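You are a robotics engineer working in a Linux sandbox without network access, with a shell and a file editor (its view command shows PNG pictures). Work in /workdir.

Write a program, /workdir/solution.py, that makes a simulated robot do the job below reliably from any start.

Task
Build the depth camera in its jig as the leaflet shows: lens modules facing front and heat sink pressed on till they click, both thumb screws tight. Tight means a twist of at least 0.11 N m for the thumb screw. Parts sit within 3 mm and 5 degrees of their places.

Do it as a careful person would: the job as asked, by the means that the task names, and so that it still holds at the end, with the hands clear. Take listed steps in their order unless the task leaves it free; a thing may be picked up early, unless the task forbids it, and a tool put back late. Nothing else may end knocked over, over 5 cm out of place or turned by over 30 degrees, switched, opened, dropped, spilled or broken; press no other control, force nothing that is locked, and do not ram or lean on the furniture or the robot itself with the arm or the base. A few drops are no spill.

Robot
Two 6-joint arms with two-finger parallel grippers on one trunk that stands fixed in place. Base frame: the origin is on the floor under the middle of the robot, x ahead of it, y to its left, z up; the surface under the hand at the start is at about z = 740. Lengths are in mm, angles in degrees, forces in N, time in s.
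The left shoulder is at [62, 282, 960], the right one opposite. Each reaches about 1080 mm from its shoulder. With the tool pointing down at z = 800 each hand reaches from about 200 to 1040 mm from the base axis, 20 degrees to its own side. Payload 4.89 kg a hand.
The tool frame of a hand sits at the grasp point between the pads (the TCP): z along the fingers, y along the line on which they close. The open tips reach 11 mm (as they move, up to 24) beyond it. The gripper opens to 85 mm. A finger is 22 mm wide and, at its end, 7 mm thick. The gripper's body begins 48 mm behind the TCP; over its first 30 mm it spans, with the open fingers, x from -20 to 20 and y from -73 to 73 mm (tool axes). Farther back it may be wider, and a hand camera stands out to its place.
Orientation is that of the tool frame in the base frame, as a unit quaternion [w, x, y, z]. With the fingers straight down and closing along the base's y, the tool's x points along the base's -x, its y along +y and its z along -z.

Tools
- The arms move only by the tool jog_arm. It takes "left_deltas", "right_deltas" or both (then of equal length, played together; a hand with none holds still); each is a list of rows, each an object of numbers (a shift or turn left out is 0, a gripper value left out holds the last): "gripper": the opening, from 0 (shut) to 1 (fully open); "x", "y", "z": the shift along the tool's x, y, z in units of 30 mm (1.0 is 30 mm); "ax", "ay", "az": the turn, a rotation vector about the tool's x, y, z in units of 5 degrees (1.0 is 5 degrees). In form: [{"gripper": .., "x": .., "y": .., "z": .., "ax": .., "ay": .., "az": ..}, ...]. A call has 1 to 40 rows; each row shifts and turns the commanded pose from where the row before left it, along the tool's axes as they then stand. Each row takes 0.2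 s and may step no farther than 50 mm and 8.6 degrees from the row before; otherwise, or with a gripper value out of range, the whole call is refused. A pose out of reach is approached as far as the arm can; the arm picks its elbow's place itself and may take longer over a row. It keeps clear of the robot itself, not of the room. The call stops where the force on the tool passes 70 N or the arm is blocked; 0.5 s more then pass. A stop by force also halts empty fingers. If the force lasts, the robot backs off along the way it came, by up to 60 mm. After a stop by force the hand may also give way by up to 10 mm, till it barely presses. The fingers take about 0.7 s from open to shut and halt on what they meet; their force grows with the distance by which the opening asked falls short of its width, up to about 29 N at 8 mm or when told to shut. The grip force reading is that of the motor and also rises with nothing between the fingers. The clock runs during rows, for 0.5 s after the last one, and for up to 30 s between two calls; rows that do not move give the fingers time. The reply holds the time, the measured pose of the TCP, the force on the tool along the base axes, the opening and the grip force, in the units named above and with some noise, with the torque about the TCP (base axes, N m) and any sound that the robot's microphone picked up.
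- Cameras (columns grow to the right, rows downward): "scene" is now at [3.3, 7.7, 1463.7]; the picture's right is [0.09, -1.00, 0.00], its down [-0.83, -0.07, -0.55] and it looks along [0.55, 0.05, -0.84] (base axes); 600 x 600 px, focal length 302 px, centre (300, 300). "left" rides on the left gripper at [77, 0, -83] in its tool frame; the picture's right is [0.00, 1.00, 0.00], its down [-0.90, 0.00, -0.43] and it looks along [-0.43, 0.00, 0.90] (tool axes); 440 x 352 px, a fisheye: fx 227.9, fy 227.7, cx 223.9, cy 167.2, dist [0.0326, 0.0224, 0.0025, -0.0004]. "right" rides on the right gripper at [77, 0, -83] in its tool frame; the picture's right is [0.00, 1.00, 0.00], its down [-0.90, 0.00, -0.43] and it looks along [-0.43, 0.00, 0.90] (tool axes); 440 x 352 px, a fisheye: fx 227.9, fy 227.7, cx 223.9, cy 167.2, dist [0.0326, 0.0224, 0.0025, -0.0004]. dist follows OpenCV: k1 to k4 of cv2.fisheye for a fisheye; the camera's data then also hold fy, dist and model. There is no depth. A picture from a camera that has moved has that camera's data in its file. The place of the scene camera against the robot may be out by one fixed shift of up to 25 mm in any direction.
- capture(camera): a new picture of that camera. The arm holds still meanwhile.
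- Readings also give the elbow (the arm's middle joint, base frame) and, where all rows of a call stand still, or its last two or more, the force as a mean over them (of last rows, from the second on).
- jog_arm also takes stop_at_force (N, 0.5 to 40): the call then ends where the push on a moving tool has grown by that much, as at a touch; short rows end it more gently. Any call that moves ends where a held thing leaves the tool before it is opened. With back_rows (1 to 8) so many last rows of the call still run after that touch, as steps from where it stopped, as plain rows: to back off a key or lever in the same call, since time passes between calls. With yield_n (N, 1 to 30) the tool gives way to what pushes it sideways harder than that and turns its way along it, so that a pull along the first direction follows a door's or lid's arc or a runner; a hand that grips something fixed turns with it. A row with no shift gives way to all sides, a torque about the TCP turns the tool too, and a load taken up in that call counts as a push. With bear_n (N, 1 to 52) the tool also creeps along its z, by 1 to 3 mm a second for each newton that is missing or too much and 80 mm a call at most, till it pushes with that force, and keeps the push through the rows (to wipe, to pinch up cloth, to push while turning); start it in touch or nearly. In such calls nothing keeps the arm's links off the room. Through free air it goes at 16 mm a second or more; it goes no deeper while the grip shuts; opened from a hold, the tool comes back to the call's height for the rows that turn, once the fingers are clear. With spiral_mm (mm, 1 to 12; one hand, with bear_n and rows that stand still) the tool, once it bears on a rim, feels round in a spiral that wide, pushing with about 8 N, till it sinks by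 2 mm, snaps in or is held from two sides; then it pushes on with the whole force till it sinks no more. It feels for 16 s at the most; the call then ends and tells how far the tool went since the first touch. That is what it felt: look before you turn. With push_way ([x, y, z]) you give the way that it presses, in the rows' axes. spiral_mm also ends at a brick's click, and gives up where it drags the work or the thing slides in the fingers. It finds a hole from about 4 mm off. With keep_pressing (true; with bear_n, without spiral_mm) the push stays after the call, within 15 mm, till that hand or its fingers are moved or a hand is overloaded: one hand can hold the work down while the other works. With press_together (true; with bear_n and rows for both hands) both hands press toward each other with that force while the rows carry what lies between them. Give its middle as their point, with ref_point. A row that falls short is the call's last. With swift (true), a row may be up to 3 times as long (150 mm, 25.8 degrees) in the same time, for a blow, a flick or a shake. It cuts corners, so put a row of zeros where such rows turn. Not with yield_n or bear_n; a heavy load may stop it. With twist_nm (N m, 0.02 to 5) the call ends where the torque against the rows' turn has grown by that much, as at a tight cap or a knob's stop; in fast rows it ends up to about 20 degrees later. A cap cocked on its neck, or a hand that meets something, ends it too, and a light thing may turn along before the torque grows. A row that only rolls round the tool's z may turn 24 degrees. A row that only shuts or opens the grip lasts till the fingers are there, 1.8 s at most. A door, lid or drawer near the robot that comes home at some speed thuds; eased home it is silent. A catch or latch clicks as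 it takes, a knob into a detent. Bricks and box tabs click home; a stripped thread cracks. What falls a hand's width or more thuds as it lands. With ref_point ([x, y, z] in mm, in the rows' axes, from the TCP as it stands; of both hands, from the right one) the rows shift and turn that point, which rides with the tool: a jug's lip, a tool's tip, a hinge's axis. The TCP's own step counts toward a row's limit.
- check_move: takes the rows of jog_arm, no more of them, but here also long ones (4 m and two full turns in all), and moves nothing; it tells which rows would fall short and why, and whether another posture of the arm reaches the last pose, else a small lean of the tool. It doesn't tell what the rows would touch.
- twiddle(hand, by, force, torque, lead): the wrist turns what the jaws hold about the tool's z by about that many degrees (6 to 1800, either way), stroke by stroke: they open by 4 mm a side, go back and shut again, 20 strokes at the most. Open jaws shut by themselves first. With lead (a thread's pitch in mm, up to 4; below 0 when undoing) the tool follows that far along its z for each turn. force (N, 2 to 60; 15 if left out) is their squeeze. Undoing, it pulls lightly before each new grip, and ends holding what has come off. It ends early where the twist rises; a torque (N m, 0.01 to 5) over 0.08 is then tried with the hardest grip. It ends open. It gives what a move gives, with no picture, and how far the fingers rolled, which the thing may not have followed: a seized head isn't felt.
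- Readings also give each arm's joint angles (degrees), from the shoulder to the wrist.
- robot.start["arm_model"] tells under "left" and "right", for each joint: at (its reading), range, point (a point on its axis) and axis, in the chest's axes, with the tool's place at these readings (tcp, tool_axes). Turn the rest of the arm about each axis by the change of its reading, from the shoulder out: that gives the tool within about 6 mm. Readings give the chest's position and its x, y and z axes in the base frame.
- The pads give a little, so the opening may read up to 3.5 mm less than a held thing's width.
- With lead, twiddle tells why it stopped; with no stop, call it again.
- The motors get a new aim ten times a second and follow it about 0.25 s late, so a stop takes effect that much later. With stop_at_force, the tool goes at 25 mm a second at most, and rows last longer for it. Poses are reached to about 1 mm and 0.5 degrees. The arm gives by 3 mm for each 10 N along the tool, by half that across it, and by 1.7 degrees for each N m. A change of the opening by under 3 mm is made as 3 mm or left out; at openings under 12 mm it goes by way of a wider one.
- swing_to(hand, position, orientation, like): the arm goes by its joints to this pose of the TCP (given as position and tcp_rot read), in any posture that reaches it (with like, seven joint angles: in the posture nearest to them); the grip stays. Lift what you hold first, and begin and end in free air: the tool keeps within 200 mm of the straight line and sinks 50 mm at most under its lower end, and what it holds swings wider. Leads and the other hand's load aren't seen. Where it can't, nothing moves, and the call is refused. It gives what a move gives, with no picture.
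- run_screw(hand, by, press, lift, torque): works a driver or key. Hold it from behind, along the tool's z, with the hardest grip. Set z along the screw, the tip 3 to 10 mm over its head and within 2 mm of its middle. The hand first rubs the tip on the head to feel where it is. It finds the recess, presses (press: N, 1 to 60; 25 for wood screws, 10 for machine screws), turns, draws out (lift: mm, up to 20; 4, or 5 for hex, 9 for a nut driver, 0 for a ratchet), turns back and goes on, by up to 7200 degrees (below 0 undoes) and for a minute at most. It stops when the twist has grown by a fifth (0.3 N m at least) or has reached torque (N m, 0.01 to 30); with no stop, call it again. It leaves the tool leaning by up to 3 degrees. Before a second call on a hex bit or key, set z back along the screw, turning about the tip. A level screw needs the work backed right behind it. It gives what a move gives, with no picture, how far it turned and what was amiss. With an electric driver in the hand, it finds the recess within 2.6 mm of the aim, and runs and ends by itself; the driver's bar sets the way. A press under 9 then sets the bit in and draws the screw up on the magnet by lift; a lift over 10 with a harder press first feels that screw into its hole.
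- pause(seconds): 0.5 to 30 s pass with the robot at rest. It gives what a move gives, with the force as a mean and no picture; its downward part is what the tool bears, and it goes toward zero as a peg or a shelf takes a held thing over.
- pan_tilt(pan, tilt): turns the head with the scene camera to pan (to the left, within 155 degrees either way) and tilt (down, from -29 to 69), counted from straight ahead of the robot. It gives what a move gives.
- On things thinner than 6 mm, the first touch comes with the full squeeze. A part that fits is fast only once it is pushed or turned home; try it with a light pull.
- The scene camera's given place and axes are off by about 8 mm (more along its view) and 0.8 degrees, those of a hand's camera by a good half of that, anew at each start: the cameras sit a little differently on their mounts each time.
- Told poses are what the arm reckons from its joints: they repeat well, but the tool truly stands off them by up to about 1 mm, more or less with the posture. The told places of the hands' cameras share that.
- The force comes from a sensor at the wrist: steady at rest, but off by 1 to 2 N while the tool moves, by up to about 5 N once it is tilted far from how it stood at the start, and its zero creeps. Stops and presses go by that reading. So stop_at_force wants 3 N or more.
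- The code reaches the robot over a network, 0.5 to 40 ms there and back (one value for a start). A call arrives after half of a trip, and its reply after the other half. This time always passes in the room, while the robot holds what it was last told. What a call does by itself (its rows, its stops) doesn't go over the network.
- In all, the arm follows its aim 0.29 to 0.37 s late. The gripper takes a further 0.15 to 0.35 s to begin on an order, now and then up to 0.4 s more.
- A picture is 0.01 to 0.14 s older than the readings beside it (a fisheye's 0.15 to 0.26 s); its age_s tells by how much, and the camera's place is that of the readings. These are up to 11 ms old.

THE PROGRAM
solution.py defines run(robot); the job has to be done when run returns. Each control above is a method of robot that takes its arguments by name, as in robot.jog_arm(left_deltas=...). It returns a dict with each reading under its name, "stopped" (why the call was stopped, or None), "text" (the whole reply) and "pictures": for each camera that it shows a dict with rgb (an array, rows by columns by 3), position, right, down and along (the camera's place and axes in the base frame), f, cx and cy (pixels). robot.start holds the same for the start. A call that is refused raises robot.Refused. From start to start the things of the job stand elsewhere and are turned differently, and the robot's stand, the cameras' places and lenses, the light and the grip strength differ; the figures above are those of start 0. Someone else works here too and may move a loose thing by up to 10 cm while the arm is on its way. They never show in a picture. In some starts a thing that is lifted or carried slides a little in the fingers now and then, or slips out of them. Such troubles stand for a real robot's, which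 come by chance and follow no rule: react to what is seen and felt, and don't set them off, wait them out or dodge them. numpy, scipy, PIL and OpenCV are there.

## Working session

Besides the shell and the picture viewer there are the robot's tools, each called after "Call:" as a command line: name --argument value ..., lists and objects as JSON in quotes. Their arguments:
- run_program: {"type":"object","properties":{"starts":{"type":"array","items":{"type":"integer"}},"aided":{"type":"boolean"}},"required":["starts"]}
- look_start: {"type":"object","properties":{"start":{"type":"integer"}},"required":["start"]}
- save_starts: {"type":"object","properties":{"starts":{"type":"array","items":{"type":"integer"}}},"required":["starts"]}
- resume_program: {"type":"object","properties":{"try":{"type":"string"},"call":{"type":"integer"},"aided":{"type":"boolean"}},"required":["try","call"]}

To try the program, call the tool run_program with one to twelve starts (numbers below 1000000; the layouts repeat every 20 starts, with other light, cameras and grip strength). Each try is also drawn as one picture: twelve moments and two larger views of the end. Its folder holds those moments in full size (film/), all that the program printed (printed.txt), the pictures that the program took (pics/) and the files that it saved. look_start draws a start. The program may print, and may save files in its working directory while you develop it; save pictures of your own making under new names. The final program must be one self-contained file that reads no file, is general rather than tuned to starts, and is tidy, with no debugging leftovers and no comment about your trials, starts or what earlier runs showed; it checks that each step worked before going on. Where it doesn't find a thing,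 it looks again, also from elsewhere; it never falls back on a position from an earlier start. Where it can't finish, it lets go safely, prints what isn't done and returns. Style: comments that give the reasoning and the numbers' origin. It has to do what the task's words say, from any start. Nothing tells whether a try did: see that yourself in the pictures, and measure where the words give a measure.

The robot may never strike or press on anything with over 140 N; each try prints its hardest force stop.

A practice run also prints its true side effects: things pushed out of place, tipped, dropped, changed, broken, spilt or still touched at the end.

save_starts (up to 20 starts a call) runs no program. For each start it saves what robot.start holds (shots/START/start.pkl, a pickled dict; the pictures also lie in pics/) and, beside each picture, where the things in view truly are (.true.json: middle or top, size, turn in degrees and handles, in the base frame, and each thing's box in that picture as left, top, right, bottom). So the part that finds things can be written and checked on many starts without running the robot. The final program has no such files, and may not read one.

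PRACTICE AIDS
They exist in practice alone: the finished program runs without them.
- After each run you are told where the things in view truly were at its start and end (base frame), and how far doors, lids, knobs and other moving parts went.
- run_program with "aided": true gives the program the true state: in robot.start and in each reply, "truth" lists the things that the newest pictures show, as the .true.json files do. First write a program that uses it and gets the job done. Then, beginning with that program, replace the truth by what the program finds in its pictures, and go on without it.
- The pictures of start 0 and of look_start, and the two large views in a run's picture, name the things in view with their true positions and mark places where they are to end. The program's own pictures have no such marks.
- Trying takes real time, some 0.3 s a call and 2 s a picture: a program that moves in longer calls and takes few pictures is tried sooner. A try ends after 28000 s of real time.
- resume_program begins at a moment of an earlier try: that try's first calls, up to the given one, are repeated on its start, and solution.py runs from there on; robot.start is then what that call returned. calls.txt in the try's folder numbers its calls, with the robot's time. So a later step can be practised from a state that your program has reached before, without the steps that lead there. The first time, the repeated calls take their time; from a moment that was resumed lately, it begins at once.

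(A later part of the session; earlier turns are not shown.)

```bash
cd /workdir; cat src/j_job.py; cat dev/dbg.py; cat dev/drop.py
```

```text
# ---------------------------------------------------------------------------
# The job.
# ---------------------------------------------------------------------------
PRESS = 30.0         # N: the task says that push fits take 24 N at the most; these click at about 19
TWIST = 0.16         # N m: the 0.11 asked for, and a margin for the wrist's sensor
PITCH = 0.8          # mm: the thumb screws are M5


class Hold:
    """A part in a hand. Its pose is counted in the tool frame."""

    def __init__(self, arm, grip, pose):
        self.arm, self.grip = arm, grip
        self.pose = self.as_taken = pose
        self.width, self.down, self.pressed = arm.gap, -arm.pose[2, :3], False

    @property
    def firm(self):
        return self.arm.gap > self.width - 2


def take_hold(bench, arm, part, grip, opening):
    view = bench.look(arm, part.pose @ grip.pose @ shift(z=-STAND_OFF), opening)
    screens = bench.screens(part, part.middle)
    # One view can't tell height from distance, so it corrects only the place on the bench.
    T, share = fit(part.shape, part.pose, [view], [1, 1, 0.05, 0.01, 0.01, 1], (4, 3, 2, 1.5, 1.2), screens, shift(*part.middle))
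    print("hover", part.name, fmt(inv(part.pose) @ T), "share %.2f paint %.2f" % (share, paint_share(part.shape, T, [view], screens))) #DEV
    if min(share, share + 0.5 * paint_share(part.shape, T, [view], screens)) < 0.25 or apart(T, part.pose)[0] > 3:
        raise Trouble("it is no longer where it was")
    part.pose = T
    goal = T @ grip.pose
    part.failed_grips.append(goal)    # until it has worked
    arm.creep(goal @ shift(z=-STAND_OFF / 2), goal)
    missed = (inv(arm.pose) @ goal)[:3, 3]
    # The hardest grip is needed only at the seat. 8 mm short is nearly as firm, and flings less should the part slip.
    gap = arm.grip(0 if grip.seats else grip.width - 8)
    print("gripped", gap, arm.state[arm.side + "_finger_force"], arm.force, "missed", missed.round(2)) #DEV
    if abs(gap - grip.width) > 2.5:
        arm.grip(opening)
        raise Trouble(f"the fingers shut to {gap} mm, not to {grip.width}")
    part.failed_grips.clear()
    # The pads centre the part between them; along them it stays where it was.
    part.hold = Hold(arm, grip, shift(*missed * (1, 0, 1)) @ inv(grip.pose))


def in_hand(part, view):
    """The part's pose in the tool frame, checked in a picture.

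    Between the pads it slides only the way that it weighs, or back from what it was pressed on.
    """
    hold, about = part.hold, view.tool @ shift(z=20)
    downs = np.array([hold.down, -view.tool[2, :3]]) * (1, 0, 1)
    ways = unit(downs if angle(*downs) > 15 else downs[:1])
    slides = [far * way for way in ways for far in np.arange(1.5, part.slides, 1.5)]
    slides += [-far * ways[-1] for far in (1.5, 3, 4.5) if hold.pressed]

    def fitted(slide):
        T, share = fit(part.shape, view.tool @ shift(*slide) @ hold.as_taken, [view], [0.4, 0.3, 0.4, 0.3, 1, 0.3],
                       (2, 1.5, 1.2), about=about)
        return T, share - 0.08 * slide.any()    # most parts don't slide, and chance fits come that near

    T, share = max(map(fitted, [0 * UP] + slides), key=lambda result: result[1])
    print("in hand", part.name, fmt(inv(about) @ T @ inv(hold.as_taken) @ shift(z=20)), "%.2f" % share, "paint %.2f" % paint_share(part.shape, T, [view]), "gap", view.gap) #DEV
    return inv(view.tool) @ T if share > 0.23 else hold.as_taken


def carry(bench, part, target):
    """Lifts the part, takes it to that pose in the air and looks at it there. Gives the view."""
    hold, arm = part.hold, part.hold.arm
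    arm.move(shift(z=10) @ arm.aim, step=5.0, stop_at_force=15)
    bench.travel(arm, target @ inv(hold.pose), load=apply(hold.pose, part.shape.hull))
    view = arm.look()
    if not hold.firm:
        raise Trouble("it has slipped out of the fingers")
    hold.pose = in_hand(part, view)
    return view


def lower(arm, goal, entry):
    """Goes straight down to the goal or to a touch, which may come from the height entry on. Gives the height left."""
    start = entry + 9    # the part may have slid down by that much unseen
    if (arm.aim - goal)[2, 3] > start:
        arm.creep(shift(z=start) @ goal)
    # Slowly where a touch is to be expected: at 3.5 mm a second the arm's lag adds only 2 N to it.
    heights = [(arm.aim - goal)[2, 3]]
    while heights[-1] > -3:
        heights.append(heights[-1] - (2.5 if 8 < heights[-1] < entry - 4 else 0.7))
    arm.play([shift(z=z) @ goal for z in heights[1:]], stop_at_force=3.5)
    return (arm.pose - goal)[2, 3]


def feel(arm, part, idle):
    """Slides the part over the rim that it touches, under a push of 4 N. Tells whether it sank in."""
    rim, start = arm.pose[2, 3], shift(z=-4 * GIVE) @ arm.aim
    for step in part.sweep:
        arm.play([shift(*part.base.pose[:3, :3] @ step) @ start] * 3)
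        print("   feel", np.round(step[:2], 1), "z %.2f F" % (arm.pose[2, 3] - rim), (arm.force - idle).round(1)) #DEV
        if arm.pose[2, 3] < rim - 1:
            return True
        if np.linalg.norm((arm.force - idle)[:2]) > 6:    # more than friction: it is caught on something
            break
    arm.play([start] * 3 * bool(part.sweep))
    return False


def measure_base(bench, part, views, others=()):
    """Measures anew what the part goes onto, near its seat. The board has 1.4 mm of play all round on its pins."""
    base, place = part.base, part.home[:3, 3]
    others = bench.screens(base, place) + list(others)
    starts = [(0, 0)] + [(x, y) for x in (-1.5, 1.5) for y in (-1.5, 1.5) if isinstance(base, Board)]
    return max((fit(base.shape, shift(*start) @ base.pose, views, [0.7, 0.7, 0.05, 0.01, 0.01, 0.4], others=others, about=shift(*place))
                for start in starts), key=lambda result: result[1])


def insert(bench, part, target):
    """Sets the part onto its seat, and presses it home if it clicks. It stays in the hand."""
    hold, arm = part.hold, part.hold.arm
    seat = inv(part.base.pose) @ target
    for aside in part.asides:
        view = carry(bench, part, shift(z=part.hover) @ target)
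        # The base is measured in the same picture as the part, so that the camera's own error drops out.
        base, share = measure_base(bench, part, [view], [(part.shape, view.tool @ hold.pose)])
        print("base", fmt(inv(part.base.pose) @ base), "%.2f" % share) #DEV
        goal, idle = base @ seat @ aside @ inv(hold.pose), arm.force
        for _ in range(4):    # the opening may have more than one step
            height = lower(arm, goal, part.entry) - part.loose
            print("lowered %.2f" % height, "aside", fmt(aside), "dxy", (arm.pose - goal)[:2, 3].round(2), "F", (arm.force - idle).round(1), arm.state[arm.side + "_torque"]) #DEV
            if height < part.slack or not feel(arm, part, idle):
                break
            goal = shift(*(arm.aim - goal)[:2, 3]) @ goal
        # A part that has slid down unseen feels like one on the rim. Where there is a click, that tells.
        if (height < part.slides and press(arm, part, idle)) if part.clicks else height < part.slack:
            part.pose = arm.pose @ hold.pose
            return
    part.misfits += 1
    raise Trouble("it does not go into its seat")


def press(arm, part, idle):
    """Presses down in steps of 6 N, and eases off again. Tells whether the part clicked."""
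    clicks, start, part.hold.pressed = arm.clicks, arm.pose[2, 3], True
    for _ in range(12):
        push = (arm.force - idle)[2]
        print("   press z %.2f F" % arm.pose[2, 3], (arm.force - idle).round(1)) #DEV
        if arm.clicks > clicks or push > PRESS - 2 or arm.pose[2, 3] < start - part.slides - 3:
            break
        arm.play([shift(z=-GIVE * min(6.0, PRESS - push) * t) @ arm.aim for t in (0.5, 1, 1)])
    arm.play([shift(z=GIVE * max(0.0, (arm.force - idle)[2])) @ arm.aim] * 2)
    part.clicked = arm.clicks > clicks
    return part.clicked


def tighten(arm, part):
    """Turns the screw in until it is tight."""
    # The thread takes 4.5 mm, or about 2050 degrees; half as much again is allowed for it to catch.
    left = 3100
    while left > 0:
        reply = arm.call("twiddle", hand=arm.side, by=1080, force=15, torque=TWIST, lead=PITCH)
        arm.aim, part.hold = arm.pose, None    # it ends with open fingers
        left -= max(abs(reply.get("fingers rolled", 0)), 360)
        print("twiddled z %.2f" % (arm.pose[2, 3] - part.home[2, 3]), "dxy", (arm.pose - part.home)[:2, 3].round(2), reply["stopped"], arm.force, left) #DEV
        if reply["stopped"]:
            if "torque asked for" in reply["stopped"]:
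                return
            break
    raise Trouble("it has not come tight")


def let_go(arm, part):
    """Opens the fingers just enough, if they hold the part, and draws them back."""
    if part.hold and part.hold.arm is arm:
        arm.grip(arm.gap + part.release)
        part.hold = None
    arm.move(arm.aim @ shift(z=-10), arm.aim @ shift(z=-35), step=12)


def set_down(bench, part, target):
    hold = part.hold
    carry(bench, part, shift(z=part.hover) @ target)
    lower(hold.arm, target @ inv(hold.pose), 3)
    part.pose = hold.arm.pose @ hold.pose


def hand_over(bench, part, target):
    """Passes the part to the other hand, which takes it as it has to be held at its seat."""
    given, giver, taker, origin = part.hold, part.hold.arm, bench.other(part.hold.arm), part.pose
    carry(bench, part, target)
    part.pose = part.plain(giver.pose @ given.pose)

    def cost(grip):
        # The fingers are 22 mm wide.
        beside = abs((inv(part.pose @ grip.pose) @ giver.pose)[0, 3]) > 27
        return grip.cost + awkwardness(bench, taker, part.pose @ grip.pose) if grip.seats and beside else np.inf

    grip = min(part.grips, key=cost)
    bench.parked.discard(taker.side)
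    try:
        # Straight behind the grip the camera sees the plate edge on, so the first look is from farther out.
        views = [bench.look(taker, shift(y=out * taker.sign) @ part.pose @ grip.pose @ shift(x=along, z=-70), grip.width + 20)
                 for out, along in ((80, 40), (0, -20))]
        part.pose, share = fit(part.shape, part.pose, views, [2] * 6, (4, 3, 2, 1.5, 1.2), [(hand_shape(round(giver.gap, 1)), giver.pose)])
        print("hand over", fmt(inv(part.pose) @ part.plain(giver.pose @ given.pose)), "%.2f" % share) #DEV
        take_hold(bench, taker, part, grip, grip.width + 20)
    except Trouble:
        part.pose = origin
        taker.play(taker.route([taker.aim @ shift(z=-80)], 12))
        bench.park(taker)
        raise
    # Should it have to be put down again, then on its foot.
    part.pose = min(resting_poses(part, grip, free_places(bench, taker, part)), key=lambda rest: rest[0], default=(0, origin))[1]
    giver.grip(giver.gap + 14)
    giver.move(giver.aim @ shift(z=-10), giver.aim @ shift(z=-80), step=12)
    bench.park(giver)


def nudge(bench, arm, part):
    """Pushes a part that can't be gripped where it lies into the open."""
    part.failed_grips.clear()
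    first, last = way_out(bench, arm, part)
    print("nudge", part.name, fmt(first), (last - first)[:3, 3].round()) #DEV
    bench.travel(arm, shift(z=30) @ first, 0)
    if lower(arm, shift(z=3) @ first, 0) < 1:
        stopped = arm.play(arm.route([last], 3), stop_at_force=8)
        print("nudged", stopped, arm.force, fmt(arm.pose)) #DEV
        part.pose = shift(*(arm.pose - first)[:2, 3]) @ part.pose
        arm.play([shift(*2 * unit((first - last)[:3, 3]) + 4 * UP) @ arm.aim])
    arm.move(shift(z=30) @ arm.aim, step=8)
    part.last_seen = part.middle


def confirm(bench, arm, part):
    """Measures the part at its seat."""
    views = bench.look_closely(arm, apply(part.home, part.shape.centre), CLOSE_LOOKS)
    if isinstance(part.base, Part):
        # The board and the cover can shift a little under the fingers; what is fitted to them goes along.
        base, share = measure_base(bench, part, views, [(part.shape, part.home)])
        print("base now", fmt(inv(part.base.home) @ base), "%.2f" % share) #DEV
        for other in bench.parts:
            if other.base is part.base and other.seated:
                other.pose = base @ inv(part.base.pose) @ other.pose
        part.base.pose = base
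    home = min((part.home @ s for s in part.symmetries), key=lambda T: apart(T, part.pose)[1])
    middle = apply(home, part.shape.centre)
    screens = bench.screens(part, middle)
    tilt = 0.3 if isinstance(part, Screw) else 1.5    # a screw's own outline tells little of its tilt
    starts = [(0, 0, 0), (0, 0, 3), (0, 0, 6)] + [(x, y, 0) for x in (-1.5, 1.5) for y in (-1.5, 1.5)]
    part.pose, share = max((fit(part.shape, shift(*start) @ home, views, [2, 2, 2, tilt, tilt, 2], others=screens, about=shift(*middle))
                            for start in starts), key=lambda result: result[1])
    beside, above, turned = part.off_seat()
    print("confirm", part.name, fmt(inv(home) @ part.pose), "beside %.1f above %.1f turned %.1f share %.2f" % (beside, above, turned, share), "paint %.2f" % paint_share(part.shape, part.pose, views)) #DEV
    if part.clicked:    # its socket has it, and tells its place better than the pictures do
        part.pose = home
    elif share < 0.3:
        raise Trouble("it is not to be seen at its seat")
    # The task allows 3 mm and 5 degrees; the rest is left for the error of this measure.
    elif np.hypot(beside, max(above, 0)) > 2.4 or turned > 4:
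        raise Trouble(f"it is {beside:.1f} mm beside its seat, {above:.1f} mm above it and turned by {turned:.0f} degrees")
    # The seats are level and at known heights, more exactly so than the pictures tell.
    part.pose = shift(*part.pose[:2, 3], home[2, 3]) @ turn(z=heading(part.pose[:3, 0]))


def attempt(bench, part):
    """Brings the part one step nearer to being fitted. Tells whether it is fitted now."""
    arm = bench.find(part)
    beside, above, turned = part.off_seat()
    screw = isinstance(part, Screw)
    in_seat = beside < (4 if screw else 1.5) and above < part.loose + 2 and turned < (22 if screw else 4)
    if in_seat and not (screw or part.clicks):
        with suppress(Trouble):
            confirm(bench, arm, part)
            return True
        in_seat = False
    if in_seat and screw:
        part.pose = shift(z=np.clip(above, 0, part.loose)) @ part.home
    chosen = plan(bench, arm, part, in_seat)
    if chosen is None:
        nudge(bench, arm, part)
        return False
    (grip, opening, target, purpose), idle = chosen, arm.force
    try:
        take_hold(bench, arm, part, grip, opening)
        if purpose == "hand over":
            hand_over(bench, part, target)
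            arm, target = part.hold.arm, part.home
        if purpose == "rest":
            set_down(bench, part, target)
        elif not in_seat:
            insert(bench, part, target)
        elif part.clicks:
            press(arm, part, idle)
        hold = part.hold
        # A screw that has slid in the fingers is left standing in its hole, to be taken anew.
        final = purpose != "rest" and hold.grip.seats and not (screw and apart(hold.pose, hold.as_taken)[0] > 1.5)
        if final and screw:
            tighten(arm, part)
        let_go(arm, part)
    except Trouble:
        recover(bench, part.hold.arm if part.hold else arm, part)
        raise
    part.last_seen = part.middle
    if final:
        confirm(bench, arm, part)
    return final


def recover(bench, arm, part):
    """Leaves the part at rest and the hand empty and clear, whatever went wrong."""
    hold = part.hold
    if hold and hold.firm:
        try:
            set_down(bench, part, part.pose)    # where it was taken from
        except Trouble:
            if hold.firm:
                arm.play([shift(z=-z) @ arm.aim for z in np.arange(2, 100, 2)], stop_at_force=4)
                part.pose = arm.pose @ hold.pose
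        part.last_seen = part.middle
    if hold and not hold.firm:
        part.fall(arm.pose @ hold.pose)
    try:
        let_go(arm, part)
    except Trouble:
        arm.play(arm.route([shift(z=40) @ arm.aim], 10))


def install(bench, part):
    troubles = 0
    for _ in range(16):
        try:
            if attempt(bench, part):
                part.seated = True
                print(f"The {part.name} is fitted.")
                return
        except Trouble as trouble:
            print(f"The {part.name}: {trouble}.")
            troubles += 1
            if troubles == 9 or isinstance(trouble, Lost):
                break
    raise Trouble(f"the {part.name} could not be fitted")


def run(robot):
    bench = Bench(robot)
    try:
        bench.survey()
        for part in bench.parts:
            install(bench, part)
    except (Trouble, robot.Refused) as trouble:
        print(f"Giving up: {trouble}. Not fitted: " + ", ".join(part.name for part in bench.parts if not part.seated) + ".")
    for arm in bench.arms.values():
        try:
            bench.park(arm)
        except (Trouble, robot.Refused) as trouble:
            print(f"The {arm.side} arm is not parked: {trouble}.")


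# ---- dev only
import json as _json, time as _time
_LOG=open('calls.jsonl','w') if not globals().get('OFFLINE') else None
_call=Arm.call
def _logged(self,control,**a):
    import sys
    t=_time.time(); r=_call(self,control,**a); _N[0]+=1
    f=sys._getframe(1); names=[]
    while f and len(names)<7: names.append(f.f_code.co_name); f=f.f_back
    d={k:v for k,v in r.items() if k not in('pictures',)}
    d.update(bias=0,control=control,side=self.side,stack=names,aim=self.aim.round(4).tolist(),mount=self.mount_error.round(5).tolist(),offset=self.offset.tolist(),gap=self.gap,real=_time.time()-t,
             args={k:(len(v) if k.endswith('deltas') else v) for k,v in a.items()},tag=getattr(self,'tag',None))
    _LOG.write(_json.dumps(d,default=lambda o:np.asarray(o).tolist())+'\n'); _LOG.flush()
    for line in ([] if control=="check_move" else r["text"].split("\n")):
        if not line.startswith(('clock','left_','right_','chest','head pan','left joints','right joints','stopped in row','strokes','stops so far')) and line.strip() and line!='taken': print('   >>',r.get('clock'),line[:300])
    return r
if _LOG: Arm.call=_logged
_N=[0]
def note(**d):
    if _LOG:
        with open('notes.jsonl','a') as f: f.write(_json.dumps(dict(d,call=_N[0]),default=lambda o:np.asarray(o).tolist())+'\n')
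_print=print
def print(*a,**k):
    t=' '.join(str(x) for x in a)
    with open('dev.txt','a') as f: f.write('%d %s\n'%(_N[0],t))
    if t.startswith(('Giving','The ','!')) and not t.endswith('is fitted.'): _print(t)
def fmt(T): return '%s %s'%(np.round(T[:3,3],2).tolist(),np.round(rotvec(T),2).tolist())

class Resumed:
    def __init__(s,robot):
        s.r=robot; st=dict(robot.start)
        if len(st.get('pictures',{}))<3:
            st=dict(robot.pause(seconds=.5)); st['pictures']={}; tr={}
            for c in('scene','left','right'):
                r=robot.capture(camera=c); st['pictures'][c]=r['pictures'][c]
                for t in r.get('truth',[]): tr[t['name'],str(t.get('centre'))]=t
            st['truth']=list(tr.values())
            st['arm_model']={h:{'point':[[60,y,0]]} for h,y in(('left',420),('right',-420))}
        s.start=st
    def __getattr__(s,n): return getattr(s.r,n)

# ---- dev only: forced drops
import traceback
_DR={}; _RNG=[None]; P_DROP={'face plate':.85}; P_ELSE=.45
_travel=Bench.travel; _follow=Arm.follow
def _travel2(self,arm,goal,gap=None,load=None):
    part=next((p for p in self.parts if p.hold and p.hold.arm is arm),None)
    if load is not None and part and part.name not in _DR and np.linalg.norm((goal-arm.aim)[:2,3])>60:
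        _DR[part.name]=1
        arm.drop_next=_RNG[0].random()<P_DROP.get(part.name,P_ELSE)
    _travel(self,arm,goal,gap,load)
def _follow2(self,poses,gap=None,**o):
    if getattr(self,'drop_next',False):
        self.drop_next=False
        k=int(_RNG[0].integers(1,len(poses)+1)); poses=(poses+poses[-1:]*3)[:k+3]
        rows=self.rows(poses); rows[k-1]['gripper']=float((self.gap+10)/85)
        self.call('jog_arm',**{self.side+'_deltas':rows[:40]}); self.aim=self.pose; self.grip(0)
        raise Trouble('DROP row %d'%k)
    _follow(self,poses,gap,**o)
Bench.travel=_travel2; Arm.follow=_follow2
def run(robot):
    _RNG[0]=np.random.default_rng(int(abs(robot.start['pictures']['scene']['rgb'].astype(float).sum()))%100000)
    bench=Bench(robot); bench.survey()
    for part in bench.parts:
        try: install(bench,part)
        except Exception as e:
            if isinstance(e,Trouble): print('! FAILED',e)
            else: print('! CRASH',traceback.format_exc()[-700:])
            if isinstance(part,(Board,Cover)): break
            for a in bench.arms.values(): a.aim=a.pose; a.grip(40)
            part.hold=None
    for arm in bench.arms.values(): bench.park(arm)
```

```bash
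cd /workdir; cp -r src src_v5; cat dev/ed.py; cat > final.sh <<'EOF'
#!/bin/bash
# final.sh: solution.py = src/* without the lines that end in #DEV
cd /workdir; cat src/*.py | grep -v '#DEV$' > solution.py; python3 -m py_compile solution.py
EOF
chmod +x final.sh; cat src/*.py | grep -v '#DEV$' > /tmp/f.py; awk 'length>120{print FILENAME": "FNR": "length}' /tmp/f.py | wc -l; for f in src/*.py; do grep -v '#DEV$' $f | awk -v f=$f 'length>120{print f": "length": "$0}'; done
```

```text
def sub(f,a,b,n=1):
    f='/workdir/src/'+f+('' if f.endswith('.py') else '.py'); s=open(f).read(); assert a in s,(f,a); open(f,'w').write(s.replace(a,b,n))
def between(f,a,b,new):
    f='/workdir/src/'+f+('' if f.endswith('.py') else '.py'); s=open(f).read(); i=s.index(a); j=s.index(b,i); open(f,'w').write(s[:i]+new+s[j:])
27
src/b_shape.py: 122:         return np.max([np.where(((xy > low[:2]) & (xy < high[:2])).all(-1), high[2], -np.inf) for low, high in self.boxes]
src/e_find.py: 128:         area = np.maximum(-((normals @ axes) * unit(local)).sum(2), 0) * shape.skin_in_sight[(to_eye @ SIGHT_LINES.T).argmax(1)]
src/e_find.py: 122:     """The best edge fit from any of the guesses, and then from shaken copies of it: edges side by side can trap a fit."""
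src/e_find.py: 127:         return max((fit(shape, T, views, [3, 3, 3, tilt, tilt, 6], (4, 3, 2, 1.5, 1.2), others, shift(*apply(T, shape.centre)))
src/g_table.py: 125:                  @ turn(y=slant) @ shift(aside, 0, depth - tip_reach(width)), width, 3 * abs(aside) + 4 * (4 - depth), False)
src/g_table.py: 121:     rough = [fit(shape, T, views, [3, 3, 3, 8, 8, 8], (4, 3, 2, 1.5), others, T @ shift(*shape.centre)) for T in guesses]
src/g_table.py: 132:         T = fit(shape, shift(z=-gap) @ T, views, [1, 1, 0.01, 0.01, 0.01, 1], (1.5, 1.2), others, shift(*apply(T, shape.centre)))[0]
src/h_bench.py: 128:         return [thing for thing in (self.case, *self.pads.values(), *self.parts) if thing.pose is not None and thing is not but]
src/h_bench.py: 121:         return 14 + max([rim] + leaning + [apply(t.pose, t.shape.hull)[:, 2].max() for t in self.things() if not t.hold])
src/h_bench.py: 129:             poses = [raised(looking_at(point, bearing, lean + change, distance), hand_shape(FULL_GAP, True).hull, self.ceiling())
src/h_bench.py: 133:             looks = [(-90 * arm.sign, 0, 130, FULL_GAP), (0, 0, 130, FULL_GAP), (0, -25, 100, 20), (90 * arm.sign, 0, 130, FULL_GAP)]
src/h_bench.py: 128:             views = [self.look(arm, hand_down(case[:3, 3] + up * UP + (0 if lean else 15) * level(bearing), bearing, lean), gap)
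src/h_bench.py: 123:             T, share = fit(part.shape, T, nearest, [3, 3, 3, 6, 6, 6], others=screens, about=T @ shift(*part.shape.centre))
src/h_bench.py: 127:                 views = self.look_closely(arm, point, [(b + (0, 50, -50)[again], lean + 5 * again) for b, lean in CLOSE_LOOKS])
src/i_plan.py: 121:                     # Best upright and turned as in the case; else with its top to one side, where there is room to lean.
src/i_plan.py: 123:     """Where a part may be taken with that grip: the cost, its pose there, and the purpose. Without places, to its seat."""
src/i_plan.py: 128:     standing = standing[(standing[:, 2] > foot + 1) & (np.linalg.norm(standing - part.middle, axis=1) < part.shape.radius + 70)]
src/i_plan.py: 127:         gaps = np.array([part.shape.distance(apply(inv(shift(*t * way) @ part.pose), standing)) for t in (0.25, 0.5, 0.75, 1)])
src/i_plan.py: 127:                 if all(awkwardness(bench, arm, T) < 60 and room(hand, T, things) > 0.7 for T in poses) and arm.reaches(*poses):
src/j_job.py: 129:     T, share = fit(part.shape, part.pose, [view], [1, 1, 0.05, 0.01, 0.01, 1], (4, 3, 2, 1.5, 1.2), screens, shift(*part.middle))
src/j_job.py: 136:     return max((fit(base.shape, shift(*start) @ base.pose, views, [0.7, 0.7, 0.05, 0.01, 0.01, 0.4], others=others, about=shift(*place))
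src/j_job.py: 126:         views = [bench.look(taker, shift(y=out * taker.sign) @ part.pose @ grip.pose @ shift(x=along, z=-70), grip.width + 20)
src/j_job.py: 139:         part.pose, share = fit(part.shape, part.pose, views, [2] * 6, (4, 3, 2, 1.5, 1.2), [(hand_shape(round(giver.gap, 1)), giver.pose)])
src/j_job.py: 129:     part.pose = min(resting_poses(part, grip, free_places(bench, taker, part)), key=lambda rest: rest[0], default=(0, origin))[1]
src/j_job.py: 136:     part.pose, share = max((fit(part.shape, shift(*start) @ home, views, [2, 2, 2, tilt, tilt, 2], others=screens, about=shift(*middle))
src/j_job.py: 123:         raise Trouble(f"it is {beside:.1f} mm beside its seat, {above:.1f} mm above it and turned by {turned:.0f} degrees")
src/j_job.py: 124:         print(f"Giving up: {trouble}. Not fitted: " + ", ".join(part.name for part in bench.parts if not part.seated) + ".")
```

```bash
cd /workdir; ls runs | tail -14; grep -h "^[0-9]* base " runs/023_*/dev.txt 2>/dev/null | awk '{print $NF}' | sort -n | awk '{a[NR]=$1} END{print NR, a[1],a[2],a[3],a[int(NR*.05)],a[int(NR/2)],a[NR]}'; ls runs/023_start104; grep -h "hand over \[" runs/02*/dev.txt runs/01[5-9]*/dev.txt | awk '{print $NF}' | sort -n | tr '\n' ' '
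```

```text
022_start84
022_start85
023_start100
023_start101
023_start102
023_start103
023_start104
023_start105
023_start106
023_start107
023_start108
023_start109
023_start110
023_start111
181 0.37 0.42 0.43 0.52 0.68 0.88
calls.jsonl
calls.txt
dev.txt
film
film.png
pics
printed.txt
solution.py
0.77 0.79 0.81 0.81 0.84 0.85 
```

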